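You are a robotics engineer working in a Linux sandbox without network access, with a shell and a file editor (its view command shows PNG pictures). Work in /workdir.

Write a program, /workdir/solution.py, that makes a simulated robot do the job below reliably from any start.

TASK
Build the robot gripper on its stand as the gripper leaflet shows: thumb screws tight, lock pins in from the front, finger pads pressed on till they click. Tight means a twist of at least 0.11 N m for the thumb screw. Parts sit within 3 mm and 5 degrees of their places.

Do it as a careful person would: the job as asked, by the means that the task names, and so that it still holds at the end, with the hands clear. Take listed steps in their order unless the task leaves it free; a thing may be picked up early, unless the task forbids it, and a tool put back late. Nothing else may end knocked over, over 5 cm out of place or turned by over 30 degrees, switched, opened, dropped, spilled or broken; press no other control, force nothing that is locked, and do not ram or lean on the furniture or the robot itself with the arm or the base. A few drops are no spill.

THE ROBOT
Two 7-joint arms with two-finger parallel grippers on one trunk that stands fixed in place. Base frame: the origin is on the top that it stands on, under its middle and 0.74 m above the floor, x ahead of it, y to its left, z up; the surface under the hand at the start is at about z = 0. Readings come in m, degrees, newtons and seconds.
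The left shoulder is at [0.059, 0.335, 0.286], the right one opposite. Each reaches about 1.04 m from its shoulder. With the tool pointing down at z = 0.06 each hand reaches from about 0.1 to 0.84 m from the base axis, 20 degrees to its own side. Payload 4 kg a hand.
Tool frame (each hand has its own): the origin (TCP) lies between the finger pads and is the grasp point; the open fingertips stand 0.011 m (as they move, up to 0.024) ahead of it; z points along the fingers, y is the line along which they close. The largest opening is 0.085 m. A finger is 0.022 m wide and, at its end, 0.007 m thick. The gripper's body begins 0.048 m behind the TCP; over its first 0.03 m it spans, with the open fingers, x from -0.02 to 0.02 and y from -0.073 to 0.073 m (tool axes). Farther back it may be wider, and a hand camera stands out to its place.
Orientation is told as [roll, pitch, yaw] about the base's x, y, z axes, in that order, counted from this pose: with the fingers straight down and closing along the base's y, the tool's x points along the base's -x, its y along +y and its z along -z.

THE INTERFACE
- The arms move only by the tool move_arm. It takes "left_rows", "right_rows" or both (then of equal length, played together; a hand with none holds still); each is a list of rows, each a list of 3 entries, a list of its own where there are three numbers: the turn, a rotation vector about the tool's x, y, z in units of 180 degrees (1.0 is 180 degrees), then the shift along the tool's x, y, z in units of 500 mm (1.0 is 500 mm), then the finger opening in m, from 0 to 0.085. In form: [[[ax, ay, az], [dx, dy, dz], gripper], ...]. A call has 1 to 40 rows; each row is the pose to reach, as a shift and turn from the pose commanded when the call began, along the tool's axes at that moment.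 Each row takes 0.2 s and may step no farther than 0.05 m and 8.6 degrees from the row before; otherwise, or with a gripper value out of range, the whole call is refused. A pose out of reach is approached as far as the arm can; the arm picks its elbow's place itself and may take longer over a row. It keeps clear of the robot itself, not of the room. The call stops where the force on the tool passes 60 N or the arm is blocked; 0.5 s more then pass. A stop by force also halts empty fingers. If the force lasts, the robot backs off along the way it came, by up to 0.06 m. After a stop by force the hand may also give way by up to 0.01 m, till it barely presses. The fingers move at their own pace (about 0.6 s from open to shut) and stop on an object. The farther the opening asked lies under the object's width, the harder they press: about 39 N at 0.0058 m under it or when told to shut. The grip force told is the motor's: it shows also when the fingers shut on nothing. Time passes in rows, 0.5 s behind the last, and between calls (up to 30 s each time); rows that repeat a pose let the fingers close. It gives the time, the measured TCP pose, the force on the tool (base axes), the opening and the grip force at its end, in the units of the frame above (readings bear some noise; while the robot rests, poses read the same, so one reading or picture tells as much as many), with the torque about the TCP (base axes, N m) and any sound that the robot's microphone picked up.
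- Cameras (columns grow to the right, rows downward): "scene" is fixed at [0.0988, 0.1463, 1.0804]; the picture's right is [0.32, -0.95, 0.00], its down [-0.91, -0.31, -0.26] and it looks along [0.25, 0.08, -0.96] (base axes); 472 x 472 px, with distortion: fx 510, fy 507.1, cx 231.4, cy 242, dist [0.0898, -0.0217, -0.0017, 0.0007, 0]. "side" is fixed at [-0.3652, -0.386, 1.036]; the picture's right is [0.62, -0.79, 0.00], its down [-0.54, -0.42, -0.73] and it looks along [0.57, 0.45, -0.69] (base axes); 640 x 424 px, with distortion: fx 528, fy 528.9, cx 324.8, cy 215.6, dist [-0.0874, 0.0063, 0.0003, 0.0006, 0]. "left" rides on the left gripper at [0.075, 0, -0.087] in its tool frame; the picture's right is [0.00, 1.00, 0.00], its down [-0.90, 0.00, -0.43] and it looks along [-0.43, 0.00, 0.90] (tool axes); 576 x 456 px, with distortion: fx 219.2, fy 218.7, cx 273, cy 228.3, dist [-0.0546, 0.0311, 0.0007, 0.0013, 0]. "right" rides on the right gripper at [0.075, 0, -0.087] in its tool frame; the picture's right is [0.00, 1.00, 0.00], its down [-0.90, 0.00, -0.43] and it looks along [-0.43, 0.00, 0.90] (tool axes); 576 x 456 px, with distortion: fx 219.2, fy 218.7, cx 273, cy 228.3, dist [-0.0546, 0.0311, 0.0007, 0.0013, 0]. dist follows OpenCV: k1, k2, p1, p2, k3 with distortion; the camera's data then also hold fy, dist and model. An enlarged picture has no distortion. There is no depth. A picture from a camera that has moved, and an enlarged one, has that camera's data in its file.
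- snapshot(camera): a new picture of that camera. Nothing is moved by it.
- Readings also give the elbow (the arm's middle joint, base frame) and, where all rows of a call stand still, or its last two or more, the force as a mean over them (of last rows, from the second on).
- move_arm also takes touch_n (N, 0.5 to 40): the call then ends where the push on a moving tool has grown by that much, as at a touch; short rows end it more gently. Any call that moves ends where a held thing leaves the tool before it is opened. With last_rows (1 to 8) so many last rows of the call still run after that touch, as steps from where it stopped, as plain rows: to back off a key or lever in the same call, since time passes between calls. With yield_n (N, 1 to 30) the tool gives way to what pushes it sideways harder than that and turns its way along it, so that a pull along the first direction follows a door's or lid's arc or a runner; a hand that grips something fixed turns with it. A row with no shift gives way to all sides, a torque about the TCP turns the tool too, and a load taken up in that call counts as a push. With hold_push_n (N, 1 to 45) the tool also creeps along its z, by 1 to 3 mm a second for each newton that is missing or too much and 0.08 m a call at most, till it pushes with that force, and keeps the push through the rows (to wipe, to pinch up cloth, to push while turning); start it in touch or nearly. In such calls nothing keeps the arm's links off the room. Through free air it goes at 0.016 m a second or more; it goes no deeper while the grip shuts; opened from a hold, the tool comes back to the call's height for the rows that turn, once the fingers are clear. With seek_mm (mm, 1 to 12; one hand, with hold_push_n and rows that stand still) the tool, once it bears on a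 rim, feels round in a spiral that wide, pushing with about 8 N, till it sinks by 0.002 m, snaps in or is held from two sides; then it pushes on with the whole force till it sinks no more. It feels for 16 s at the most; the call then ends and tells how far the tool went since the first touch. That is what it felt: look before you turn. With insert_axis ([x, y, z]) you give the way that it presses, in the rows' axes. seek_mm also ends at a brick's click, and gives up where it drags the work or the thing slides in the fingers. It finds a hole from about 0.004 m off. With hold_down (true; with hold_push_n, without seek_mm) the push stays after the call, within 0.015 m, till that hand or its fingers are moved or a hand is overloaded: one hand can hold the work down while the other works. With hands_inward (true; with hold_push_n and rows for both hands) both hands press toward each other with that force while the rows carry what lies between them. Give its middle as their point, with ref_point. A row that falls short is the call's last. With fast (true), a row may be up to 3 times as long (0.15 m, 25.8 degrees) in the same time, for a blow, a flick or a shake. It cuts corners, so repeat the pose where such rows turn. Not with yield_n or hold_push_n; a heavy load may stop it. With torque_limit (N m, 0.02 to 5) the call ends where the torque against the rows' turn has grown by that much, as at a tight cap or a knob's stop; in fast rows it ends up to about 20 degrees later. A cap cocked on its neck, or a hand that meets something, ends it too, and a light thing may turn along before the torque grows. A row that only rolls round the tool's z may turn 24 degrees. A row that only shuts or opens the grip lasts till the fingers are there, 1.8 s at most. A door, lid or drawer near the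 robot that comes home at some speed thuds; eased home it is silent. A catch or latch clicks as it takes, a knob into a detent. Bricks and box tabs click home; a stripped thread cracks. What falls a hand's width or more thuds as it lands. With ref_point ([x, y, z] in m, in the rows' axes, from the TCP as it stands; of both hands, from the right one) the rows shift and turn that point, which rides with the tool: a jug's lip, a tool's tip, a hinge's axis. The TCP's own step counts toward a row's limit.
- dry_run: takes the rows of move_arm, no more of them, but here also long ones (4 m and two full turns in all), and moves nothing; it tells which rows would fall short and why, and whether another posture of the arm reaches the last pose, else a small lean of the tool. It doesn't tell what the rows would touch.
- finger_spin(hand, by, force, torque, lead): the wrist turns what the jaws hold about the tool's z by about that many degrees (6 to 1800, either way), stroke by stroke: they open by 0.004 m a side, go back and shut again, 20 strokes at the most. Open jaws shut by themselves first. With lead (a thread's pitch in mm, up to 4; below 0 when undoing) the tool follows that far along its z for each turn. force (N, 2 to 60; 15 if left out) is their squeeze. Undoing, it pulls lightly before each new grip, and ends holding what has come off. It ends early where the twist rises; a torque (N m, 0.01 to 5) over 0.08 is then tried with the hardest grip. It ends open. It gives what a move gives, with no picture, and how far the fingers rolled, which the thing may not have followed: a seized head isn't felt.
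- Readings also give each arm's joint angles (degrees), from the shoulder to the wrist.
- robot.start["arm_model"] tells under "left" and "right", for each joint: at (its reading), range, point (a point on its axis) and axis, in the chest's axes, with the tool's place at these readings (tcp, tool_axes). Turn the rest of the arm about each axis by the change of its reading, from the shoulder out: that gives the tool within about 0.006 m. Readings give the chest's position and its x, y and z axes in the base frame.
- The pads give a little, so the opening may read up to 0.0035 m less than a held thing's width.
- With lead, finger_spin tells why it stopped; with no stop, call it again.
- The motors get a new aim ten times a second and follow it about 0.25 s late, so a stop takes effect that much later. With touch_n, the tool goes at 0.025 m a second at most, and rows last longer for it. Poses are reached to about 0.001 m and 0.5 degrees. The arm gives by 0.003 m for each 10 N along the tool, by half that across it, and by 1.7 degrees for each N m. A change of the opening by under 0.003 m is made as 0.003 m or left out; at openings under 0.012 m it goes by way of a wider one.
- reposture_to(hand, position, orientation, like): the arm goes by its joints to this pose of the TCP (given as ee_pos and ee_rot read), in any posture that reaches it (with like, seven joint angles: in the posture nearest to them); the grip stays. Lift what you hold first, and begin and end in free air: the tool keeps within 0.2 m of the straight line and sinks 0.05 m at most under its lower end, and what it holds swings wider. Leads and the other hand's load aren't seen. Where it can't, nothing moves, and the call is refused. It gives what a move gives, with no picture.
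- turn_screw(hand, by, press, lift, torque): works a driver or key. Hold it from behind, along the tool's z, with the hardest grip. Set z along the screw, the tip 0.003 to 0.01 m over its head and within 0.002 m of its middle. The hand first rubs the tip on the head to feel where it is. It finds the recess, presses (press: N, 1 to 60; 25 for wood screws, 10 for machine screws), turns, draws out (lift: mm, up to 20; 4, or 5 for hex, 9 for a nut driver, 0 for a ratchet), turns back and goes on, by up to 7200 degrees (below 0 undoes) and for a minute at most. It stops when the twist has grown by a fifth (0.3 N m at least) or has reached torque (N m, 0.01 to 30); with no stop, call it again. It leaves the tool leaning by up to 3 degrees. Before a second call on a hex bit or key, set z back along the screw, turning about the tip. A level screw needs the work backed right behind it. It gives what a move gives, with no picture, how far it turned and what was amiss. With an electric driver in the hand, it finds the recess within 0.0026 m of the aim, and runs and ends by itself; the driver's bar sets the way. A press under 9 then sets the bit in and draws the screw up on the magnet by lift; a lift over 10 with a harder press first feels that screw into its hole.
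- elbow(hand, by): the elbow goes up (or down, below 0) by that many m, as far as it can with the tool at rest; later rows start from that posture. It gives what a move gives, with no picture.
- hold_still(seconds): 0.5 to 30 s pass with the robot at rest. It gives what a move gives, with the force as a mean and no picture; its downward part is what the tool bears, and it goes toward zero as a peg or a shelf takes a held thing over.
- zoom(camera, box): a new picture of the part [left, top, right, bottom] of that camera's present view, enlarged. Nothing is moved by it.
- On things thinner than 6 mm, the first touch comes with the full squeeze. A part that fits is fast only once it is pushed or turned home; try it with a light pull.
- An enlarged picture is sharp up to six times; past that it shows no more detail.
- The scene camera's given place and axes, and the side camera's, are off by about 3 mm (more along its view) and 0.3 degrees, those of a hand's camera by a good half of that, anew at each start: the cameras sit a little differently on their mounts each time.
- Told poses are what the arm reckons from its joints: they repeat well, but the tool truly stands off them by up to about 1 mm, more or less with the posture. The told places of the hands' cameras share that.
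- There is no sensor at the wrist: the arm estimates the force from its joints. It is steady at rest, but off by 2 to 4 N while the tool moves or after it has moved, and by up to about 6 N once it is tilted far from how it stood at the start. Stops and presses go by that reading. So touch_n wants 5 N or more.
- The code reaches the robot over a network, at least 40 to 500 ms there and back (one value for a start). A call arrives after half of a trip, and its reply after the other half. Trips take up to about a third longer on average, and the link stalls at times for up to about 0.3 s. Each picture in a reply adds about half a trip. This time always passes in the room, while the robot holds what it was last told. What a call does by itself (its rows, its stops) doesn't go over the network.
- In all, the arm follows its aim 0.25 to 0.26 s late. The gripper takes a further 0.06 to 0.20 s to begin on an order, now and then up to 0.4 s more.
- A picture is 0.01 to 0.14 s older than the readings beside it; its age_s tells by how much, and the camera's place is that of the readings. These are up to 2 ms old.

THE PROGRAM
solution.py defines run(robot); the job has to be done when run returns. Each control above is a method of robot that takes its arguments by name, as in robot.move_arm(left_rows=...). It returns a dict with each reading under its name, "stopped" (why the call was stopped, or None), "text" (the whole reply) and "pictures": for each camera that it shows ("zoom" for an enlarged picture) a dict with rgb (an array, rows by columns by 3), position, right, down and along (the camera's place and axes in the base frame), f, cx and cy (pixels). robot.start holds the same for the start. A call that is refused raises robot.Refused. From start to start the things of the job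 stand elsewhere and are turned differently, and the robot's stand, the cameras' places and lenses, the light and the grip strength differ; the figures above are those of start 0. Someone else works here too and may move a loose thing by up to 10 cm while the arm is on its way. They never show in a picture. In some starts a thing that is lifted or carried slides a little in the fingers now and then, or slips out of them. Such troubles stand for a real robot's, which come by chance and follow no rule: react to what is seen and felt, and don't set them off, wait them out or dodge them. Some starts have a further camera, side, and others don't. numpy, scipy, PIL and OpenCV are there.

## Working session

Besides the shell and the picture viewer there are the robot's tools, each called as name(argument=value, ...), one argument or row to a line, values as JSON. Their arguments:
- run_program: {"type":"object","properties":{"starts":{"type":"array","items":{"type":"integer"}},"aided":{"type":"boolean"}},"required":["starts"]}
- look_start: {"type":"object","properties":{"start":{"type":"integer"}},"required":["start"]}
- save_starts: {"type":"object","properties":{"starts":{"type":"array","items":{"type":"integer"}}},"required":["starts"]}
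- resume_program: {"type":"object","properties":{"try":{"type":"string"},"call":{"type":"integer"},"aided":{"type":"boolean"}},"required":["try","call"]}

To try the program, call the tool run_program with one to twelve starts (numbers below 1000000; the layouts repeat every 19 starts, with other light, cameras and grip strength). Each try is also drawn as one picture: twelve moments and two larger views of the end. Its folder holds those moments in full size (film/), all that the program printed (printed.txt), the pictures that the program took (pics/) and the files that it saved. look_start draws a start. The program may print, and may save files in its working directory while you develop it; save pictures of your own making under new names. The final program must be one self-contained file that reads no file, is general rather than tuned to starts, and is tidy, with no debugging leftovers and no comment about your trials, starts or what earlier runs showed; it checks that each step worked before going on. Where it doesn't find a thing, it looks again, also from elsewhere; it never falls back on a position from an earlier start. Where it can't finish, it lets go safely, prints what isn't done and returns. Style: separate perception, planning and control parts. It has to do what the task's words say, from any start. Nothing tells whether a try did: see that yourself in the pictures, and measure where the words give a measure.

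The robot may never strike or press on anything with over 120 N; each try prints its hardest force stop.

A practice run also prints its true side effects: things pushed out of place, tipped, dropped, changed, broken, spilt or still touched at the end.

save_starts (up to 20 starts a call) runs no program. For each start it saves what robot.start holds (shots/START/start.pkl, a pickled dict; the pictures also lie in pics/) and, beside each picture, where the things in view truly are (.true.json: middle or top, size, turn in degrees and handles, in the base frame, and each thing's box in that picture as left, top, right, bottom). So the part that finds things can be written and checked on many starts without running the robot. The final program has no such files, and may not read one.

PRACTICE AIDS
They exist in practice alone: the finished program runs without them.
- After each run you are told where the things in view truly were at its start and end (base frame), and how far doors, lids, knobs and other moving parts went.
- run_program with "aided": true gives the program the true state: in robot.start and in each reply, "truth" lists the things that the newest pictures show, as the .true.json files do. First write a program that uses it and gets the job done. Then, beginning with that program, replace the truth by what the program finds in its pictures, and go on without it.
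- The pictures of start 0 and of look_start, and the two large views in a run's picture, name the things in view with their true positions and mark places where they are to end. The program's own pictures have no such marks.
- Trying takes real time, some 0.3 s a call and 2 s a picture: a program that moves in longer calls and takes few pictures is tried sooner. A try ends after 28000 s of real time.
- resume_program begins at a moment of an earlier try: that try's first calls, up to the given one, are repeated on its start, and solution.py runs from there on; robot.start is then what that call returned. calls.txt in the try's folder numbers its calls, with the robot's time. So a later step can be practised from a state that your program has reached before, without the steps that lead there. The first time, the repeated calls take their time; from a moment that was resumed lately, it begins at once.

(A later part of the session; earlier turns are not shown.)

```bash
cd /workdir/dev; cat m20_view.py m21_search.py
```

```text
from m12_kinds import *
# ---8<---
# ============================================================================
# Perception
# ============================================================================


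def saturate(contrast):
    """An edge's contrast, in units of the picture's grain, as a strength from 0 to 1."""
    cube = contrast * contrast * contrast
    return cube / (cube + 3.0 ** 3)


class View:
    """An undistorted picture with the pose of its camera (x right, y down, z along)."""

    def __init__(self, picture, camera, blockers=()):
        self.camera, self.eye, self.blockers = camera, camera[:3, 3], list(blockers)
        self.f, self.centre = picture["f"], np.array([picture["cx"], picture["cy"]], float)
        self.size = np.array(picture["rgb"].shape[1::-1])
        tone = cv2.GaussianBlur(np.sqrt(picture["rgb"].astype(np.float32) + 12) * 3200, (0, 0), 0.8)
        fine = tone - cv2.GaussianBlur(tone, (0, 0), 1.5)
        self.tone, self.grain = tone.astype(np.uint16), max(50.0, 1.5 * float(np.median(np.abs(fine[::3, ::3]))))
        self.paints = self._paints(cv2.GaussianBlur(picture["rgb"], (0, 0), 0.8))

    @staticmethod
    def _paints(rgb):
        """For each pixel, one bit for each paint that it may show."""
        hue, pure, bright = cv2.split(cv2.cvtColor(rgb.astype(np.float32) / 255, cv2.COLOR_RGB2HSV))
        usual = np.percentile(bright[::4, ::4], 70)
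        vivid = (pure > 0.42) & (bright > 0.22 * usual)
        may_be = {"steel": ~vivid, "white": (pure < 0.3) & (bright > 0.6 * usual),
                  "dark": ~vivid & (bright < 0.62 * usual),
                  "red": vivid & ((hue > 335) | (hue < 11)), "orange": vivid & (hue > 9) & (hue < 35),
                  "yellow": vivid & (hue > 36) & (hue < 66),
                  "brass": (pure > 0.3) & (bright > 0.22 * usual) & (hue > 28) & (hue < 66),
                  "green": (pure > 0.3) & (bright > 0.22 * usual) & (hue > 105) & (hue < 172)}
        return sum(may_be[paint].astype(np.uint8) << n for n, paint in enumerate(PAINTS))

    def project(self, points):
        """Pixels and depths of points."""
        p = (points - self.eye) @ self.camera[:3, :3]
        depth = np.maximum(p[..., 2], 1e-3)
        return self.centre + self.f * p[..., :2] / depth[..., None], depth

    def on_level(self, pixels, z=0.0):
        """The points at a height that pixels show."""
        p = (np.asarray(pixels, float) - self.centre) / self.f
        rays = np.concatenate([p, np.ones_like(p[..., :1])], -1) @ self.camera[:3, :3].T
        return self.eye + rays * ((z - self.eye[2]) / np.minimum(rays[..., 2:], -0.2))

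    def shows(self, points, border=4):
        pixels, depth = self.project(points)
        return (depth > 0.02) & (pixels > border).all(-1) & (pixels < self.size - 1 - border).all(-1)

    def open_to(self, points, others=()):
        """Which points are in the picture and hidden by none of the (shape, pose) pairs."""
        seen = self.shows(points)
        for shape, T in [*self.blockers, *others]:
            back = inverse(T)
            seen[seen] = ~shape.hides(place(back, points[seen]), place(back, self.eye))
        return seen

    def painted(self, points, paints):
        """Which points show the paints (numbers in PAINTS) that they should."""
        pixels = np.clip(self.project(points)[0].round(), 0, self.size - 1).astype(int)
        return (self.paints[pixels[:, 1], pixels[:, 0]] >> paints.astype(np.uint8)) & 1

    def _contrasts(self, pixels, normals, span):
        """The contrast of crisp edges that lie along the given ones, at each pixel's step across them."""
        offsets = np.arange(-span - 6, span + 7)[:, None]
        lines = [cv2.remap(self.tone, ((pixels + side * normals[:, ::-1] * [1, -1])[:, None]
                                       + offsets * normals[:, None]).astype(np.float32),
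                           None, cv2.INTER_LINEAR, borderMode=cv2.BORDER_REPLICATE).astype(np.float32)
                 for side in (-2, 0, 2)]
        profile = (lines[0] + lines[1] + lines[2]) / 3
        slope = (profile[:, 2:] - profile[:, :-2]) / 2
        crisp = slope[:, 4:-4] - 0.3 * (slope[:, :-8] + slope[:, 8:])
        askew = (lines[2] - lines[0])[:, 5:-5] * 0.4
        across, crisp, askew = (np.einsum("nkc,nkc->nk", g, g) for g in (slope[:, 4:-4], crisp, askew))
        return np.sqrt(np.maximum(np.minimum(across, crisp) - askew, 0)) / self.grain

    def matches(self, points, along, reach):
        """For edge points: the picture's edges beside them, as offsets in m and contrasts.

        Also gives, for each point, the way in space along which those offsets count.
        """
        pixels, depth = self.project(points)
        normals = unit(self.project(points + MM * along)[0] - pixels)[:, ::-1] * [-1, 1]
        span = int(np.clip(np.ceil(reach * self.f / np.median(depth)), 3, 60))
        contrasts = self._contrasts(pixels, normals, span)
        before, here, after = contrasts[:, :-2], contrasts[:, 1:-1], contrasts[:, 2:]
        peak = (here > before) & (here >= after)
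        fine = np.where(peak, (before - after) / np.minimum(2 * (before - 2 * here + after), -1e-6), 0)
        offsets = (np.arange(-span, span + 1) + fine) * (depth / self.f)[:, None]
        lean = np.sum(normals * (pixels - self.centre), 1) / self.f
        return offsets, np.where(peak, here, 0), np.c_[normals, -lean] @ self.camera[:3, :3].T


class Sighting:
    """A shape's pose as pictures give it, and how well they bear it out (0 to 1)."""

    def __init__(self, T, edges=0.0, paint=0.0, seen=0.0):
        self.pose, self.edges, self.paint, self.seen = T, edges, paint, seen
        self.score = edges * min(1.0, 0.15 + paint) * min(1.0, 0.3 + seen)


def fit(shape, T, views, spread, frame=None, others=(), reach=2 * MM):
    """Moves a shape from a guessed pose till its edges lie on those of the pictures.

    spread tells how far the guess may be off: in mm along and in degrees about the axes of
    frame (by default the base's, at the shape's middle). The search begins as wide as reach.
    """
    frame = pose(place(T, shape.middle)) if frame is None else frame
    pivot, axes, guess = frame[:3, 3], frame[:3, :3], T
    distances = np.array([np.linalg.norm(place(T, shape.middle) - view.eye) for view in views])
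    sway = np.maximum(0.08 * MM, 0.003 * (distances - 0.13)) * (len(views) > 1) + 1e-6
    stiffness = np.r_[np.array(spread[:3]) * MM, np.radians(spread[3:]), np.repeat(sway, 3)] ** -2.0
    change, chosen = np.zeros(len(stiffness)), [None] * len(views)
    pixel = np.maximum(0.25 * MM, distances / [view.f for view in views])
    for step, width in enumerate(np.r_[reach, np.geomspace(reach, 0.25 * MM, 9), 0.25 * MM]):
        normal, pull, agreed, total, whole = np.diag(stiffness), -stiffness * change, 0.0, 1e-9, 1e-9
        for n, view in enumerate(views):
            eye, own = place(inverse(T), view.eye), slice(6 + 3 * n, 9 + 3 * n)
            if step % 3 == 0:
                facing = shape.edges_facing(eye)
                chosen[n] = facing[view.open_to(place(T, shape.edges[facing, :3]), others)], len(facing)
            if len(chosen[n][0]) < 6:
                continue
            points, along, weight = shape.outline(eye, chosen[n][0])
            points, sigma = place(T, points), max(width, pixel[n])
            offsets, contrast, way = view.matches(points + change[own], along @ T[:3, :3].T, 2.6 * sigma)
            strength = saturate(contrast)
            vote = strength * np.sqrt(contrast) * np.exp(-0.5 * (offsets / sigma) ** 2)
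            votes = vote.sum(1) + 1e-9
            trust = 0.5 * weight * votes / (votes + 0.7) / (0.3 * MM + sigma) ** 2
            J = np.zeros((len(points), len(change)))
            J[:, :3], J[:, 3:6], J[:, own] = way @ axes, np.cross(points - pivot - axes @ change[:3], way) @ axes, way
            normal += J.T @ (J * trust[:, None])
            pull += J.T @ (trust * (vote * offsets).sum(1) / votes)
            agreed += weight @ (strength * np.exp(-0.5 * (offsets / (1.3 * sigma)) ** 2)).max(1)
            total += weight.sum()
            whole = max(whole, len(points) / chosen[n][1])
        change += np.linalg.solve(normal, pull) * (1.3 if width > 0.4 * MM else 1.0)
        spin = Rotation.from_rotvec(axes @ change[3:6]).as_matrix()
        T = pose(pivot + axes @ change[:3] + spin @ (guess[:3, 3] - pivot), spin @ guess[:3, :3])
    return Sighting(T, agreed / total, paint_agreement(shape, T, views, others), whole)


def paint_agreement(shape, T, views, others=()):
    """The share of the shape's visible surface that shows its paint; glare in one picture counts less."""
    shares = []
    for view in views:
        marks = shape.marks(unit(place(inverse(T), view.eye) - shape.middle)[None])[0, shape.EDGE_MARKS:]
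        points = place(T, marks[:, :3])
        seen = view.open_to(points, others)
        if seen.any():
            shares.append((view.painted(points[seen], marks[seen, 6]).mean() + 1e-3) * np.ones(seen.sum()))
    shares = np.concatenate(shares or [[0.0]])
    return float(np.percentile(shares, 75))


def fit_from_many(shape, guesses, views, spread, frame=None, others=(), reach=2 * MM, enough=0.6):
    """The best fit from several guesses, tried in order till one is good enough."""
    best = Sighting(guesses[0])
    for guess in guesses:
        found = fit(shape, guess, views, spread, frame, others, reach)
        best = found if found.score > best.score else best
        if best.score > enough:
            break
    return best


def camera_mount(picture, told, opening):
    """Where a hand's camera truly sits on its tool, from a picture of the open pads (None: not seen)."""
    guesses = [pose(np.array(offset) * MM) for offset in
               sorted(itertools.product((-3, 0, 3), (-3, 0, 3), (0,)), key=np.linalg.norm)]
    found = fit_from_many(Shape(pad_solids(opening), 1.0), guesses, [View(picture, told)],
                          (2, 2, 2, 0.1, 0.1, 0.2), told, reach=2.5 * MM, enough=0.55)
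    return inverse(found.pose) @ told if found.score > 0.35 else None
from m20_view import *
# ---8<---
class Overhead:
    """What pictures from one eye show, redrawn as if it looked straight down at the bench.

    Its maps tell, cell by cell, how strong an edge of each slant is, and which paints may be there.
    """

    SLANTS, TILE, UNKNOWN = 8, 16, 55

    def __init__(self, views, cell):
        self.views, self.eye, self.cell = views, views[0].eye, cell
        spans = [np.clip(view.on_level(block((0, view.size[0]), (0, view.size[1]), 0)[:, :2])[:, :2],
                         self.eye[:2] - 0.6, self.eye[:2] + 0.6) for view in views]
        self.low = np.vstack(spans).min(0) - 2 * self.TILE * cell
        self.size = np.ceil((np.vstack(spans).max(0) - self.low) / cell).astype(int) + 2 * self.TILE
        self.maps = np.zeros((self.SLANTS + len(PAINTS), *self.size), np.uint8)
        self.known = np.zeros(self.size, bool)
        for view, span in zip(views, spans):
            first, last = ((np.array([span.min(0), span.max(0)]) - self.low) / cell).astype(int)
            self._draw(view, first, last - first + 1)
        edges = self.maps[:self.SLANTS].astype(np.float32)
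        wide = np.array([cv2.dilate(e, np.ones((3, 3))) for e in edges])
        self.maps[:self.SLANTS] = 40 + np.maximum(edges, 0.6 * wide) - 0.35 * np.roll(wide, self.SLANTS // 2, 0)
        self.known &= ~self._covered(views[0].blockers)

    def _draw(self, view, first, cells):
        pixel = np.linalg.norm(view.on_level(view.size / 2) - self.eye) / view.f
        fine = max(1, round(self.cell / pixel))
        start = np.r_[self.low + (first - 0.5 + 0.5 / fine) * self.cell, 0] - self.eye
        lens = np.array([[view.f, 0, view.centre[0]], [0, view.f, view.centre[1]], [0, 0, 1]])
        H = lens @ view.camera[:3, :3].T @ np.c_[Y * self.cell / fine, X * self.cell / fine, start]

        def level(image, how, border=cv2.BORDER_CONSTANT):
            return cv2.warpPerspective(image, H, tuple(int(n) for n in cells[::-1] * fine),
                                       flags=how | cv2.WARP_INVERSE_MAP, borderMode=border)

        def pooled(image):
            return cv2.dilate(image, np.ones((fine, fine)), anchor=(0, 0))[::fine, ::fine]

        inside = level(np.ones(view.size[::-1], np.uint8), cv2.INTER_NEAREST)
        tone = level(view.tone, cv2.INTER_LINEAR, cv2.BORDER_REPLICATE).astype(np.float32) / view.grain
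        slopes = [cv2.Sobel(tone, -1, dx, 1 - dx, scale=1 / 8) for dx in (0, 1)]
        crisp = [g - 0.6 * cv2.blur(g, (9, 9)) for g in slopes]
        xx, yy, xy, cx, cy = (np.einsum("ijc,ijc->ij", a, b) for a, b in
                              (slopes[:1] * 2, slopes[1:] * 2, slopes, crisp[:1] * 2, crisp[1:] * 2))
        slant = np.arctan2(2 * xy, xx - yy)
        rows, columns = np.indices(slant.shape, np.float32)
        across = np.sin(slant / 2), np.cos(slant / 2)
        crest = np.all([xx + yy >= cv2.remap(xx + yy, columns + s * across[0], rows + s * across[1],
                                             cv2.INTER_LINEAR) for s in (-1, 1)], 0)
        strength = 100 * saturate(0.75 * np.sqrt(np.minimum(xx + yy, cx + cy))) * crest * inside
        paints = level(view.paints, cv2.INTER_NEAREST)
        part = np.s_[first[0]:first[0] + cells[0], first[1]:first[1] + cells[1]]
        for n, layer in enumerate(self.maps):
            new = (strength * np.maximum(np.cos(slant - np.float32(2 * np.pi * n / self.SLANTS)), 0) ** 2
                   if n < self.SLANTS else ((paints >> (n - self.SLANTS)) & 1) * np.uint8(100))
            layer[part] = np.maximum(layer[part], pooled(new))
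        self.known[part] |= pooled(inside) > 0

    def cells(self, points):
        """Where on the maps points appear."""
        drop = np.maximum(self.eye[2] - points[..., 2:], 0.01)
        return (self.eye[:2] - self.low + (points[..., :2] - self.eye[:2]) * self.eye[2] / drop) / self.cell

    def _covered(self, things):
        mask = np.zeros(self.size, np.uint8)
        for shape, T in things:
            for solid in shape.solids:
                corners = np.clip(self.cells(place(T, solid.corners)), -5000, 5000)
                cv2.fillConvexPoly(mask, cv2.convexHull(corners[:, ::-1].round().astype(np.int32)), 1)
        return cv2.dilate(mask, np.ones((3, 3))) > 0

    def without(self, things):
        """A copy in which the given (shape, pose) pairs, and all that isn't seen, say nothing."""
        other = copy.copy(self)
        other.known = self.known & ~self._covered(things)
        other.maps = np.where(other.known, self.maps, np.uint8(self.UNKNOWN))
        return other

    def sees(self, point):
        i, j = np.clip(self.cells(point).round(), 0, self.size - 1).astype(int)
        return self.known[i, j]

    def _marks(self, shape, poses):
        """For each pose, the map and the cell that each of the shape's marks falls on."""
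        R, t = poses[:, :3, :3], poses[:, None, :3, 3]
        marks = shape.marks(unit((self.eye - t) @ R - shape.middle)[:, 0])
        points = marks[..., :3] @ R.swapaxes(1, 2) + t
        along, ray = marks[..., 3:6] @ R.swapaxes(1, 2), points - self.eye
        tangent = along[..., :2] - ray[..., :2] * along[..., 2:] / ray[..., 2:]
        slant = np.round(np.arctan2(tangent[..., 0], -tangent[..., 1]) / np.pi * self.SLANTS) % self.SLANTS
        return np.where(marks[..., 6] < 0, slant, self.SLANTS + marks[..., 6]).astype(int), self.cells(points)

    @staticmethod
    def _score(values):
        edges = values[:, :Shape.EDGE_MARKS].sum(1, np.uint16) / np.float32(100 * Shape.EDGE_MARKS) - 0.4
        paint = values[:, Shape.EDGE_MARKS:].sum(1, np.uint16) / np.float32(100 * Shape.PAINT_MARKS)
        return edges * np.minimum(paint + 0.1, 1)

    def rate(self, shape, poses):
        """How well the shape matches at each pose."""
        layers, cells = self._marks(shape, poses)
        cells = np.clip(cells.round(), 0, self.size - 1).astype(int)
        return self._score(self.maps[layers, cells[..., 0], cells[..., 1]])

    def _promising(self, shape, area):
        """The middles of the tiles that have edges and the shape's paint about them."""
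        paints = np.bincount(shape.skin[:, 6].astype(int), minlength=len(PAINTS)) * ([0.2] + [1] * (len(PAINTS) - 1))
        painted = (self.maps[self.SLANTS + np.argmax(paints)] == 100).astype(np.uint8)
        busy = (self.maps[:self.SLANTS].max(0) > 115) & (cv2.dilate(painted, np.ones((3, 3))) > 0)
        span = int(self.TILE + 1.2 * shape.radius / self.cell)
        count = cv2.boxFilter(busy.astype(np.float32), -1, (span, span), normalize=False)
        tiles = np.argwhere(count[self.TILE // 2::self.TILE, self.TILE // 2::self.TILE]
                            > 1.5 * shape.radius / self.cell) * self.TILE + self.TILE // 2
        return [(tile, spot) for tile, spot in zip(tiles, self.low + tiles * self.cell)
                if np.all(np.abs(spot - area[0]) < area[1] + self.TILE * self.cell)]

    def scan(self, shape, stances, area):
        """Slides the shape, in each of the given poses about the origin, over an area (middle, half size).

        Gives (score, pose) for the best match in each tile.
        """
        windows = np.lib.stride_tricks.sliding_window_view(self.maps, (self.TILE, self.TILE), (1, 2))
        middle = np.mean([place(T, shape.middle) for T in stances], 0)
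        shrink, found = 1 - middle[2] / self.eye[2], []
        for tile, spot in self._promising(shape, (self.eye[:2] + (area[0] - self.eye[:2]) / shrink, area[1] / shrink)):
            poses = stances.copy()
            poses[:, :2, 3] += self.eye[:2] + (spot - self.eye[:2]) * shrink - middle[:2]
            layers, cells = self._marks(shape, poses)
            cells = np.clip(cells.round() - self.TILE // 2, 0, self.size - self.TILE).astype(int)
            scores = self._score(windows[layers, cells[..., 0], cells[..., 1]])
            n, i, j = np.unravel_index(np.argmax(scores), scores.shape)
            slide = (np.array([i, j]) - self.TILE // 2) * self.cell * shrink
            found.append((float(scores[n, i, j]), shifted(poses[n], np.r_[slide, 0])))
        return found


def shake(shape, T, overheads, rise, tilt):
    """Improves a match of the first overhead by the others: its height, then its whole pose."""
    middle, random = place(T, shape.middle), np.random.default_rng(0)
    ray = (overheads[0].eye - middle) / (overheads[0].eye - middle)[2]

    def rated(changes):
        poses = np.tile(np.eye(4), (len(changes), 1, 1))
        spins = Rotation.from_rotvec(changes[:, 3:]).as_matrix()
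        poses[:, :3, :3] = spins @ T[:3, :3]
        poses[:, :3, 3] = middle + spins @ (T[:3, 3] - middle) + changes[:, :3] @ np.array([X, Y, ray])
        return np.mean([o.rate(shape, poses) for o in overheads], 0) - 0.5 * np.abs(changes[:, 2]), poses

    changes = np.outer(np.arange(*rise, 2) * MM, np.eye(6)[2])
    best = changes[np.argmax(rated(changes)[0])]
    cell = overheads[0].cell
    spread = np.diag(np.r_[cell, cell, 2 * cell, np.radians([tilt, tilt]), 1.5 * cell / shape.radius] ** 2)
    for _ in range(6):
        changes = np.vstack([best, random.multivariate_normal(best, spread, 160)])
        scores, poses = rated(changes)
        elite = changes[np.argsort(-scores)[:16]]
        spread = 0.3 * spread + 0.7 * (elite - best).T @ (elite - best) / len(elite)
        best = elite.mean(0)
    scores, poses = rated(best[None])
    return scores[0], poses[0]


def views_of(shape, T, overheads, most=4):
    """The pictures that show most of a shape."""
    corners = place(T, shape.skin[::8, :3])
    shares = [(view.shows(corners).mean(), view) for o in overheads for view in o.views]
    return [view for share, view in sorted(shares, key=lambda pair: -pair[0])[:most] if share > 0.2]


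def overlap(shape, T, other_shape, other):
    """The share of a shape's surface that lies within another's bodies."""
    return other_shape.filled(place(inverse(other) @ T, shape.skin[:, :3]), 0.5 * MM).mean()


def search(shape, stances, overheads, area, count, others=(), rise=(0, 1), tilt=0.01, good=0.5):
    """Looks for up to count things of a shape; stances are groups of poses about the origin.

    rise (mm) and tilt (degrees) tell how much higher and how much more tilted they may be.
    """
    overheads = [o.without(others) for o in overheads]
    leads = sorted(((score, n, o, T) for o in overheads for n, group in enumerate(stances)
                    for score, T in o.scan(shape, group, area)), key=lambda lead: -lead[0])
    shaken, tried = [], []
    for score, n, first, T in leads:
        middle = place(T, shape.middle)
        if len(shaken) >= 3 * count + 2 * len(stances) + 3 or score < 0.22:
            break
        if sum(m == n and np.linalg.norm(middle - spot) < 0.5 * shape.radius for m, spot in tried) < 2:
            tried.append((n, middle))
            seeing = [first] + [o for o in overheads if o is not first and o.sees(middle)][:3]
            shaken.append(shake(shape, T, seeing, rise, tilt))
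    found = []
    for score, T in sorted(shaken, key=lambda pair: -pair[0]):
        views = views_of(shape, T, overheads, 4 if shape.radius < 0.1 else 6)
        if views and (score > 0.85 * max(s for s, _ in shaken) or sum(s.score > good for s in distinct(shape, found)) < count):
            found.append(fit(shape, T, views, (4, 4, rise[1] / 8, tilt, tilt, 6), None, others, overheads[0].cell))
    return distinct(shape, found)[:count]


def distinct(shape, sightings):
    """The best sightings that don't claim the same place."""
    kept = []
    for s in sorted(sightings, key=lambda s: -s.score):
        if all(overlap(shape, s.pose, shape, k.pose) < 0.12 and
               np.linalg.norm(place(s.pose, shape.middle) - place(k.pose, shape.middle)) > 0.3 * shape.radius
               for k in kept):
            kept.append(s)
    return kept


def stances_of(kind, ups, cell):
    """For each up direction, the kind's poses at all the yaws that a search has to try."""
    groups = []
    for up in ups:
        turns = kind.turns if abs(up[2]) > 0.999 else 1
        steps = max(1, round(max(36, 2.6 * kind.shape.radius / cell) / turns)) if turns < 24 else 1
        base = kind.lying(up, at=(0, 0, 0.004))
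        groups.append(np.array([pose(rotation=turn(Z, 360 * n / steps / turns)) @ base for n in range(steps)]))
    return groups


def fixture_stances(z, yaws):
    """Poses of an upright thing whose front faces the robot, give or take some yaws."""
    return [np.array([pose((0, 0, z), turn(Z, yaw - 90)) for yaw in yaws])]
```

```bash
cd /workdir/dev; cat m22_scene.py m30_kin.py m31_room.py m32_motion.py
```

```text
from m21_search import *
# ---8<---
SURE, LIKELY = 0.6, 0.4


class Part:
    """One part; it is fitted once it sits in its seat."""

    def __init__(self, kind, T):
        self.kind, self.pose, self.fitted = kind, T, False

    @property
    def middle(self):
        return place(self.pose, self.kind.shape.middle)


class Seat:
    """A place that a part is put into: an offset from the pose of a shape that can be measured.

    host is the part that has this shape, if it is one; push is the force with which it goes home.
    """

    def __init__(self, shape, base, offset, push, host=None):
        self.shape, self.base, self.offset, self.push, self.host = shape, base, offset, push, host

    @property
    def pose(self):
        return self.base @ self.offset


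class Scene:
    """All that has been found on the bench."""

    def __init__(self, robot_stand):
        self.robot_stand, self.housing, self.leaflet, self.boards, self.parts = robot_stand, None, None, [], []

    def things(self, without=(), board=BOARD):
        """(shape, pose) pairs of all that is known, but for some parts."""
        fixed = [(self.robot_stand, pose()), (HOUSING, self.housing), (LEAFLET, self.leaflet),
                 *[(board, T) for T in self.boards], *[(CRADLE, T) for T in self.boards[:1]]]
        return ([(shape, T) for shape, T in fixed if T is not None]
                + [(part.kind.shape, part.pose) for part in self.parts if part not in without])

    def near(self, point, reach, without=()):
        return [(shape, T) for shape, T in self.things(without)
                if np.linalg.norm(place(T, shape.middle) - point) < reach + shape.radius]

    @property
    def area(self):
        """The part of the bench that belongs to this job: middle and half size."""
        return self.housing[:2, 3] + [0, 0.04], np.array([0.38, 0.55])

    def missing(self, kind):
        return len(kind.seats) - sum(part.kind is kind for part in self.parts)

    def seat(self, kind, number):
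        """One of the places where a kind of part belongs."""
        offset = kind.seats[number]
        if kind.host is None:
            return Seat(HOUSING, self.housing, offset, kind.push)
        host_seat = min(kind.host.seats, key=lambda T: apart(T, offset)[0])
        host = min((part for part in self.parts if part.kind is kind.host),
                   key=lambda part: apart(part.pose, self.housing @ host_seat)[0])
        host.pose = kind.host.most_like(host.pose, self.housing @ host_seat)
        return Seat(kind.host.shape, host.pose, inverse(host_seat) @ offset, kind.push, host)

    def holders(self, kind):
        """The places on the boards that are made to hold a kind of part."""
        if kind is CAMERA:
            return [Seat(CRADLE, board, offset, 0) for board in self.boards[:1] for offset in CRADLE_SEATS]
        return [Seat(HOLDERS, board, HOLDER_SEATS[kind], 0) for board in self.boards if kind in (PIN, SCREW, SENSOR)]

    def find_housing(self, overheads):
        found = search(HOUSING, fixture_stances(HOUSING_TOP, range(-30, 31, 3)), overheads,
                       (np.array([0.35, 0.1]), np.array([0.35, 0.7])), 1, self.things())
        if found and found[0].score > 0.5:
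            self.housing = found[0].pose

    def find_fixtures(self, overheads):
        """Measures the housing better and looks for the boards and the leaflet, if they aren't known yet."""
        self.housing = fit(HOUSING, self.housing, views_of(HOUSING, self.housing, overheads, 8),
                           (2, 2, 0.2, 0.02, 0.02, 1)).pose
        if len(self.boards) < 2:
            found = search(BOARD, fixture_stances(0, range(-46, 47, 2)), overheads, self.area,
                           2 - len(self.boards), self.things())
            self.boards = sorted(self.boards + [s.pose for s in found if s.score > LIKELY], key=lambda T: T[1, 3])
        if self.leaflet is None:
            behind = self.housing[:2, 3] + [0.22, 0], np.array([0.16, 0.3])
            found = search(LOWEST_PANELS, fixture_stances(0, range(-30, 31)), overheads, behind, 1, self.things())
            if found and found[0].score > 0.3:
                slides = np.array([found[0].pose @ pose(x * X) for x in np.arange(-0.2, 0.2, 0.002)])
                self.leaflet = slides[np.argmax(sum(o.without([]).rate(LOWEST_PANELS, slides) for o in overheads))]

    def _add(self, kind, sightings, least):
        for s in sorted(sightings, key=lambda s: -s.score):
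            free = all(overlap(kind.shape, s.pose, part.kind.shape, part.pose) < 0.15 for part in self.parts)
            if s.score > least and free and self.missing(kind):
                self.parts.append(Part(kind, s.pose))

    def find_in_holders(self, overheads):
        for (kind, held_at), board in itertools.product(HOLDER_SEATS.items(), self.boards):
            guess = board @ held_at
            views = views_of(kind.shape, guess, overheads)
            if views and self.missing(kind):
                self._add(kind, [fit(kind.shape, guess, views, (1.5, 1.5, 0.5, 1, 1, 1), None,
                                     self.near(guess[:3, 3], 0.05), 1.5 * MM)], 0.45)

    def find_loose(self, kind, overheads, area, rounds=2, rise=(-4, 22), least=SURE):
        """Adds the kind's parts that are seen for sure and gives the doubtful finds.

        The first round tries the usual ways to lie, the second all steady ones, the third any way.
        """
        doubtful = []
        for ups in kind.ways_to_lie[:rounds]:
            if ups and self.missing(kind):
                found = search(kind.shape, stances_of(kind, ups, overheads[0].cell), overheads, area,
                               self.missing(kind) + 1, self.things(board=HOLDERS), rise, 5)
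                self._add(kind, found, SURE)
                doubtful += found
        self._add(kind, doubtful, least)
        return [s for s in distinct(kind.shape, doubtful) if all(s.pose is not part.pose for part in self.parts)]

    def measure(self, shape, T, views, spread, without=(), reach=2 * MM):
        """Fits a thing anew, with all else that is known hiding it."""
        others = [(s, P) for s, P in self.near(place(T, shape.middle), shape.radius + 0.08, without) if P is not T]
        return fit(shape, T, views, spread, None, others, reach)

    def measure_seat(self, seat, views, without=()):
        spread = (1, 1, 0.6, 0.5, 0.5, 1) if seat.host else (1, 1, 0.6, 0.1, 0.1, 0.3)
        found = self.measure(seat.shape, seat.base, views, spread, [*without, seat.host], 1.5 * MM)
        if found.edges > 0.4:
            seat.base = found.pose

    def remeasure(self, part, views, reach=2.5 * MM):
        """Corrects a loose part's pose from close pictures; false if they don't show it there."""
        kind = part.kind
        found = self.measure(kind.shape, part.pose, views, (2, 2, 1, 2, 2, 4), [part], reach)
        level = kind.levelled(found.pose, 4 if len(views) > 1 else 8)
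        if level is not None:
            flat = self.measure(kind.shape, level, views, (2, 2, 1, 0.05, 0.05, 4), [part], 1 * MM)
            found = flat if flat.score > found.score - 0.04 else found
        if found.score > 0.45:
            part.pose = found.pose
        return found.score > 0.45


def held_pose(kind, expected, views, tool, others=()):
    """A part's pose in the tool's frame, from pictures of it in the fingers and the pose that is expected.

    Gives that pose and whether the part has slid; None if it isn't seen.
    """
    frame = tool @ pose((0, 0, 0.012))
    firm = fit(kind.shape, tool @ expected, views, (0.5, 0.15, 0.4, 0.25, 0.5, 0.25), frame, others, 0.8 * MM)
    slid = fit(kind.shape, tool @ expected, views, (4, 0.3, 4, 1, 10, 1), frame, others, 3 * MM)
    if max(firm.score, slid.score) < 0.5:
        pivot = pose((0, 0, 0.012))
        guesses = [tool @ pose((x * MM, 0, z * MM)) @ pivot @ pose(rotation=turn(Y, a)) @ inverse(pivot) @ expected
                   for a in (0, 12, -12, 25, -25) for x, z in ((0, 4), (4, 0), (-4, 0), (0, -4), (0, 9), (0, 0))]
        slid = fit_from_many(kind.shape, [slid.pose, *guesses], views, (4, 0.3, 4, 1, 10, 1), frame, others, 3 * MM, 0.65)
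    found = slid if slid.score > firm.score + 0.05 else firm
    return (inverse(tool) @ found.pose, found is slid) if found.score > 0.35 else None
from m22_scene import *
# ---8<---
# ============================================================================
# Planning
# ============================================================================


def spin_matrices(axis, radians):
    """Rotations about one axis by many angles."""
    K = np.cross(np.eye(3), axis)
    s, c = np.sin(radians)[..., None, None], np.cos(radians)[..., None, None]
    return np.eye(3) + s * K + (1 - c) * (K @ K)


class Kinematics:
    """One arm's joints: where its links are, and which postures reach a pose."""

    SWIVELS = np.array([0, 15, -15, 30, -30, 45, -45, 60, -60])

    def __init__(self, model, chest):
        self.limits = np.array(model["range"], float)
        self.points = place(chest, model["point"])
        self.axes = np.array(model["axis"]) @ chest[:3, :3].T
        self.tool = chest @ pose(model["tcp"], np.array(model["tool_axes"]).T)
        joints, axes, tools = self.forward(-np.array([model["at"]], float))
        self.points, self.axes, self.tool = joints[0], axes[0], tools[0]
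        self.signs = np.sign([a[2 - k % 2] for k, a in enumerate(self.axes)])
        self.shoulder = self.points[1]
        self.upper = self.points[3, 2] - self.points[1, 2]
        self.fore = self.points[5, 2] - self.points[3, 2]
        self.wrist = self.tool[2, 3] - self.points[5, 2]

    def forward(self, q):
        """Joint places, joint axes and tool poses for rows of joint angles."""
        q = np.radians(np.atleast_2d(q))
        R, t = np.tile(np.eye(3), (len(q), 1, 1)), np.zeros((len(q), 3))
        joints, axes = [], []
        for point, axis, value in zip(self.points, self.axes, q.T):
            joints.append(R @ point + t)
            axes.append(R @ axis)
            R = R @ spin_matrices(unit(axis), value)
            t = joints[-1] - R @ point
        tools = np.tile(np.eye(4), (len(q), 1, 1))
        tools[:, :3, :3], tools[:, :3, 3] = R @ self.tool[:3, :3], R @ self.tool[:3, 3] + t
        return np.stack(joints, 1), np.stack(axes, 1), tools

    def elbow_up(self, T):
        """Closed-form postures (poses x swivels x 7) of the arm without its small offsets."""
        reach = T[:, :3, 3] - self.wrist * T[:, :3, 2] - self.shoulder
        length = np.linalg.norm(reach, axis=1)
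        along = reach / length[:, None]
        up = unit(Z - along * along[:, 2:])
        side = np.cross(along, up)
        lift = np.clip((self.upper ** 2 + length ** 2 - self.fore ** 2) / (2 * self.upper * length), -1, 1)
        swivel = np.radians(self.SWIVELS)[None, :, None]
        out = np.cos(swivel) * up[:, None] + np.sin(swivel) * side[:, None]
        upper = lift[:, None, None] * along[:, None] + np.sqrt(1 - lift ** 2)[:, None, None] * out
        fore = unit(reach[:, None] - self.upper * upper)
        back = np.where(np.sum(upper[..., :2] * along[:, None, :2], -1) < 0, -1, 1)
        a1 = np.arctan2(back * upper[..., 1], back * upper[..., 0])
        a2 = back * np.arccos(np.clip(upper[..., 2], -1, 1))
        R = spin_matrices(Z, a1) @ spin_matrices(Y, a2)
        v = np.einsum("nsji,nsj->nsi", R, fore)
        a3, a4 = np.arctan2(v[..., 1], v[..., 0]), np.arccos(np.clip(v[..., 2], -1, 1))
        R = R @ spin_matrices(Z, a3) @ spin_matrices(Y, a4)
        M = R.swapaxes(-1, -2) @ (T[:, :3, :3] @ self.tool[:3, :3].T)[:, None]
        a5, a6 = np.arctan2(M[..., 1, 2], M[..., 0, 2]), np.arccos(np.clip(M[..., 2, 2], -1, 1))
        a7 = np.arctan2(M[..., 2, 1], -M[..., 2, 0])
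        return np.degrees(np.stack([a1, a2, a3, a4, a5, a6, a7], -1)) * self.signs

    def track(self, q, T, steps=3):
        """The postures nearest to q that reach the poses T, as the arm itself would take them.

        Also tells which of them do reach their pose.
        """
        q = np.array(q, float)
        for step in range(steps + 1):
            joints, axes, tools = self.forward(q)
            spin = T[:, :3, :3] @ tools[:, :3, :3].swapaxes(1, 2)
            error = np.hstack([T[:, :3, 3] - tools[:, :3, 3], Rotation.from_matrix(spin).as_rotvec()])
            if step == steps:
                return q, (np.abs(error[:, :3]).max(1) < MM) & (np.abs(error[:, 3:]).max(1) < 0.005)
            J = np.concatenate([np.cross(axes, tools[:, None, :3, 3] - joints), axes], 2)
            gain = np.linalg.solve(J.swapaxes(1, 2) @ J + 1e-5 * np.eye(6), error[..., None])
            q += np.degrees(np.clip((J @ gain)[..., 0], -0.5, 0.5))

    def margin(self, q):
        """How many degrees a posture keeps from the joints' ends and from a straight elbow or wrist."""
        room = np.minimum(q - self.limits[:, 0], self.limits[:, 1] - q)
        room[..., 3] = np.minimum(4 * (self.limits[3, 1] - q[..., 3]) + 2, 2 * (q[..., 3] - 14))
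        room[..., 5] = np.minimum(room[..., 5], np.abs(q[..., 5]) * 1.5 - 8)
        return room.min(-1)

    def postures(self, T):
        """For each pose a posture per swivel of the elbow, and whether it reaches the pose."""
        T = np.asarray(T)
        q = self.elbow_up(T)
        shape = q.shape
        q, reached = self.track(q.reshape(-1, 7), np.repeat(T, shape[1], 0))
        return wrap(q).reshape(shape), reached.reshape(shape[:2])
from m22_scene import *
from m30_kin import *
# ---8<---
class Trouble(Exception):
    """A step didn't work out; the job looks again and tries anew."""


class Relief:
    """The top surface of things over a square of the bench, grown by each of some margins (mm)."""

    def __init__(self, things, middle, half, cell, margins):
        self.low, self.cell, self.size = np.asarray(middle[:2]) - half, cell, int(2 * half / cell) + 1
        self.margins = np.r_[-1, margins] * MM
        top = np.zeros((self.size, self.size), np.float32)
        for shape, T in things:
            for solid in shape.solids:
                self._draw(top, solid, T)
        reaches = np.round(self.margins[1:] / cell).astype(int)
        self.layers = np.stack([cv2.dilate(top, cv2.getStructuringElement(cv2.MORPH_ELLIPSE, (2 * n + 1,) * 2))
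                                + np.float32(margin) for n, margin in zip(reaches, self.margins[1:])], -1)

    def _draw(self, top, solid, T):
        corners = (place(T, solid.corners)[:, :2] - self.low) / self.cell
        first, last = np.clip([corners.min(0), corners.max(0) + 2], 0, self.size).astype(int)
        if (last > first).all():
            normals = solid.planes[:, :3] @ T[:3, :3].T
            offsets = solid.planes[:, 3] - normals @ T[:3, 3] - 0.4 * self.cell * np.hypot(*normals.T[:2])
            spots = np.moveaxis(np.mgrid[first[0]:last[0], first[1]:last[1]], 0, -1) * self.cell + self.low
            slopes = np.where(np.abs(normals[:, 2]) < 1e-6, 1e-6, normals[:, 2])
            heights = -(spots @ normals[:, :2].T + offsets) / slopes
            upper, lower = heights[..., slopes > 0].min(-1), heights[..., slopes < 0].max(-1)
            part = top[first[0]:last[0], first[1]:last[1]]
            part[:] = np.maximum(part, np.where(upper > lower, upper, 0))

    def gap(self, points):
        """The widest margin that each point keeps (below zero: it is inside a thing)."""
        cells = np.clip((points[..., :2] - self.low) / self.cell + 0.5, 0, self.size - 1).astype(int)
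        return self.margins[(points[..., 2:] > self.layers[cells[..., 0], cells[..., 1]]).sum(-1)]


def surface_points(solids, spacing):
    """Points on the edges and faces of solids, about a spacing (mm) apart."""
    points = np.vstack([np.vstack([s.ridges(spacing * MM)[:, :3], s.skin(spacing * MM)[0]]) for s in solids])
    return points[np.unique(np.round(points / (spacing * MM)), axis=0, return_index=True)[1]]


@functools.lru_cache(maxsize=64)
def hand_points(millimetres, coarse=False):
    """Points on a hand with that opening, and the margin that each has to keep."""
    opening = millimetres * MM
    links = linkage_solids(opening)
    groups = [(pad_solids(opening) + links[:2], 3, 0), (links[2:], 7, 2), (palm_solids(), 16, 7)]
    clouds = [surface_points(solids, 25 if coarse else spacing) for solids, spacing, _ in groups]
    return np.vstack(clouds), np.repeat([margin * MM for *_, margin in groups], [len(c) for c in clouds])


def carried(poses, points):
    """The points as each of many poses places them."""
    return points @ poses[:, :3, :3].swapaxes(1, 2) + poses[:, None, :3, 3]


def robot_stand(shoulders):
    """The robot's own fixed parts: the columns under the shoulders and the camera mast between them."""
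    pole = np.vstack([lathe((50, 100), sides=8), lathe((50, 650), at=(-170, 0), sides=8)])
    return Shape([Solid(rod(100, (0, z + 45), (x, y)), "white") for x, y, z in np.array(shoulders) / MM]
                 + [Solid(rod(100, (0, 30)), "dark"), Solid(block((-110, 72), 62, (0, 117)), "dark"),
                    Solid(pole, "dark")])


def surroundings():
    """The bounds of the workplace about the stand: walls behind and to the left, other work to the right."""
    return Shape([Solid(block((400, 1500), 3000, (0, 2000)), "white"),
                  Solid(block(3000, (600, 1500), (0, 2000)), "white"),
                  Solid(block(3000, (-1500, -560), (0, 200)), "white")])


SURROUNDINGS = surroundings()
LEAFLET_ZONE = Shape([Solid(block((130, 400), 760, (0, 270)), "white")])
from m31_room import *
# ---8<---
CRUISE = 0.22
NOMINAL_MOUNT = pose((0.075, 0, -0.0874), turn(Z, 90) @ turn(X, -25.5))
NO_LOAD = np.zeros((0, 3))


class Motions:
    """Plans how the arms get about in a room; while one works, the other waits high up."""

    WAITING = np.array([0.0, -20, 0, 60, 0, 75, 0])
    LINK, ENOUGH = 0.05, 0.01

    def __init__(self, start):
        chest = pose(start["chest position"], np.array(start["chest axes"]).T)
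        self.arms = {hand: Kinematics(start["arm_model"][hand], chest) for hand in HANDS}
        self.stand = robot_stand([arm.shoulder for arm in self.arms.values()])
        self.waiting = {hand: self.links(other_hand(hand), self.WAITING)[0] for hand in HANDS}
        self.furnish(Scene(self.stand))

    def furnish(self, scene, without=()):
        """Takes in what stands in the room; until the leaflet is found, the arms keep off where it may be."""
        things = scene.things(without)
        if scene.housing is not None:
            about = pose(scene.housing[:3, 3] * [1, 1, 0])
            things += [(SURROUNDINGS, about)] + [(LEAFLET_ZONE, about)] * (scene.leaflet is None)
        self.relief = Relief(things, (0.35, 0.1), 1.15, 5 * MM, (0, 10, 20, 30, 45, 60, 70, 85))

    def links(self, hand, postures):
        """Points along the middle of an arm, from above its shoulder to its fingers."""
        joints, _, tools = self.arms[hand].forward(postures)
        knots = np.concatenate([joints[:, [1, 3, 5]], tools[:, None, :3, 3]], 1)
        stops = np.r_[0.5:1:0.125, 1:2:0.125, 2:3.01:0.125]
        return np.einsum("sk,nkc->nsc", np.maximum(0, 1 - np.abs(stops[:, None] - np.arange(4))), knots)

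    def arm_gap(self, hand, postures):
        """How clear each posture keeps the arm of the room, of the other arm and of the space behind."""
        links = self.links(hand, postures)
        other = np.linalg.norm(links[:, :, None] - self.waiting[hand], axis=-1).min((1, 2)) - 0.15
        return np.min([self.relief.gap(links[:, :-4]).min(1) - self.LINK, other, links[..., 0].min(1) + 0.22], 0)

    def hand_gap(self, tools, opening, load=NO_LOAD):
        points = np.vstack([hand_points(round(opening / MM), True)[0], load])
        return self.relief.gap(carried(tools, points)).min(1)

    def strain(self, hand, tools):
        """A quick guess at the cost of the arm's posture for each pose of the tool."""
        arm = self.arms[hand]
        margin = arm.margin(wrap(arm.elbow_up(tools)))
        return np.where(margin < 4, np.inf, self._posture_cost(margin)).min(1, initial=np.inf)

    @staticmethod
    def _posture_cost(margin):
        return np.abs(Kinematics.SWIVELS) / 60 + np.maximum(0, 20 - margin) / 8

    def route(self, hand, poses):
        """The best posture in which to begin a run through poses, and its cost (None: there is none)."""
        arm = self.arms[hand]
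        first, reached = (values[0] for values in arm.postures(poses[:1]))
        q, margin, gap = first, arm.margin(first), self.arm_gap(hand, first)
        for T in poses[1:]:
            if not (reached & (margin > 4)).any():
                return None
            q, fine = arm.track(q, np.tile(T, (len(q), 1, 1)), 4)
            reached, margin = reached & fine, np.minimum(margin, arm.margin(q))
            gap = np.minimum(gap, self.arm_gap(hand, q))
        cost = self._posture_cost(margin) + np.maximum(0, 0.03 - gap) / 0.02
        cost[~reached | (margin < 4) | (gap < self.ENOUGH - 1e-6)] = np.inf
        best = np.argmin(cost)
        return (first[best], cost[best]) if cost[best] < np.inf else None

    def _raised(self, hand, q, height):
        arm = self.arms[hand]
        for _ in range(3):
            lifted, reached = arm.track([q], shifted(arm.forward(q)[2][0], Z * height / 3)[None], 4)
            q = lifted[0] if reached[0] and arm.margin(lifted)[0] > 0 else q
        return q

    def _sweep(self, a, b):
        return np.linspace(a, b, 2 + int(np.abs(b - a).max() / 4))

    def _stages(self, hand, a, b):
        """The way between two postures, cut into stretches in which the tool goes nearly straight."""
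        path = self.arms[hand].forward(self._sweep(a, b))[2][:, :3, 3]
        straight = np.linspace(path[0], path[-1], len(path))
        if np.linalg.norm(path - straight, axis=1).max() < 0.14 and path[:, 2].min() > straight[:, 2].min() - 0.03:
            return [b]
        return self._stages(hand, a, (a + b) / 2) + self._stages(hand, (a + b) / 2, b)

    def transit(self, hand, start, end, opening, load=NO_LOAD):
        """Postures that lead from one posture to another, clear of everything."""
        def gap(postures):
            tools = self.arms[hand].forward(postures)[2]
            return np.minimum(self.arm_gap(hand, postures), self.hand_gap(tools, opening, load) - 0.01).min()

        def ways():
            yield []
            for height in (0.12, 0.3):
                up, down = self._raised(hand, start, height), self._raised(hand, end, height)
                yield from ([self._raised(hand, (start + end) / 2, height)], [up], [down], [up, down])
            middle = np.r_[self.WAITING[:6], (start[6] + end[6]) / 2]
            yield from ([middle], [up, middle, down])

        needed = min(0.02, gap(np.array([start, end]))) - 1e-6
        tried = []
        for stops in ways():
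            legs = list(itertools.pairwise([start, *stops, end]))
            tried.append((gap(np.vstack([self._sweep(a, b) for a, b in legs])), legs))
            if tried[-1][0] >= needed:
                break
        width, legs = max(tried, key=lambda way: way[0])
        if width < min(needed, 0):
            raise Trouble("no clear way for the arm")
        return [q for a, b in legs for q in self._stages(hand, a, b)]

    def reach(self, postures, tools):
        """The hand, pose and posture that suit best for coming down to any one of some poses."""
        routes = [(hand, T, self.route(hand, [cruising(T), T])) for hand in postures for T in tools]
        rated = [(route[1] + np.abs(route[0] - postures[hand]).max() / 60, hand, T, route[0])
                 for hand, T, route in routes if route]
        if not rated:
            raise Trouble("no arm reaches there")
        return min(rated, key=lambda option: option[0])[1:]

    def viewpoint(self, postures, point, sight, distance):
        """A hand, pose and posture from which its camera sees a point along a line of sight.

        postures holds the present posture of each hand that may do it.
        """
        sight, options = unit(sight), []
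        level = Rotation.align_vectors([sight], [TOOL_DOWN @ turn(Y, -8) @ Z])[0].as_matrix() @ TOOL_DOWN
        for roll in range(0, 360, 30):
            R = turn(sight, roll) @ level
            T = pose(point - distance * sight - R @ NOMINAL_MOUNT[:3, 3], R)
            if self.hand_gap(T[None], 0.085)[0] >= 0.03:
                options += [(hand, T, self.route(hand, [T])) for hand in postures]
        rated = [(route[1] + np.abs(route[0] - postures[hand]).max() / 60 + angle(T[:3, 2], -Z) / 20,
                  hand, T, route[0]) for hand, T, route in options if route]
        return min(rated, key=lambda option: option[0])[1:] if rated else None

    def station(self, hands, spot, yaw):
        """A hand, pose and posture from which its camera overlooks the bench about a spot."""
        for height, flip, hand in itertools.product((0.45, 0.39), (0, 180), hands):
            R = turn(Z, yaw + flip) @ TOOL_DOWN
            T = pose(np.r_[spot, height] + 0.055 * R[:, 0] - R @ NOMINAL_MOUNT[:3, 3], R)
            route = self.route(hand, [T]) if self.hand_gap(T[None], 0.085)[0] >= 0.02 else None
            if route:
                return hand, T, route[0]
        return None


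def cruising(T):
    return shifted(T, Z * max(0.0, CRUISE - T[2, 3]))


def other_hand(hand):
    return HANDS[1 - HANDS.index(hand)]
```

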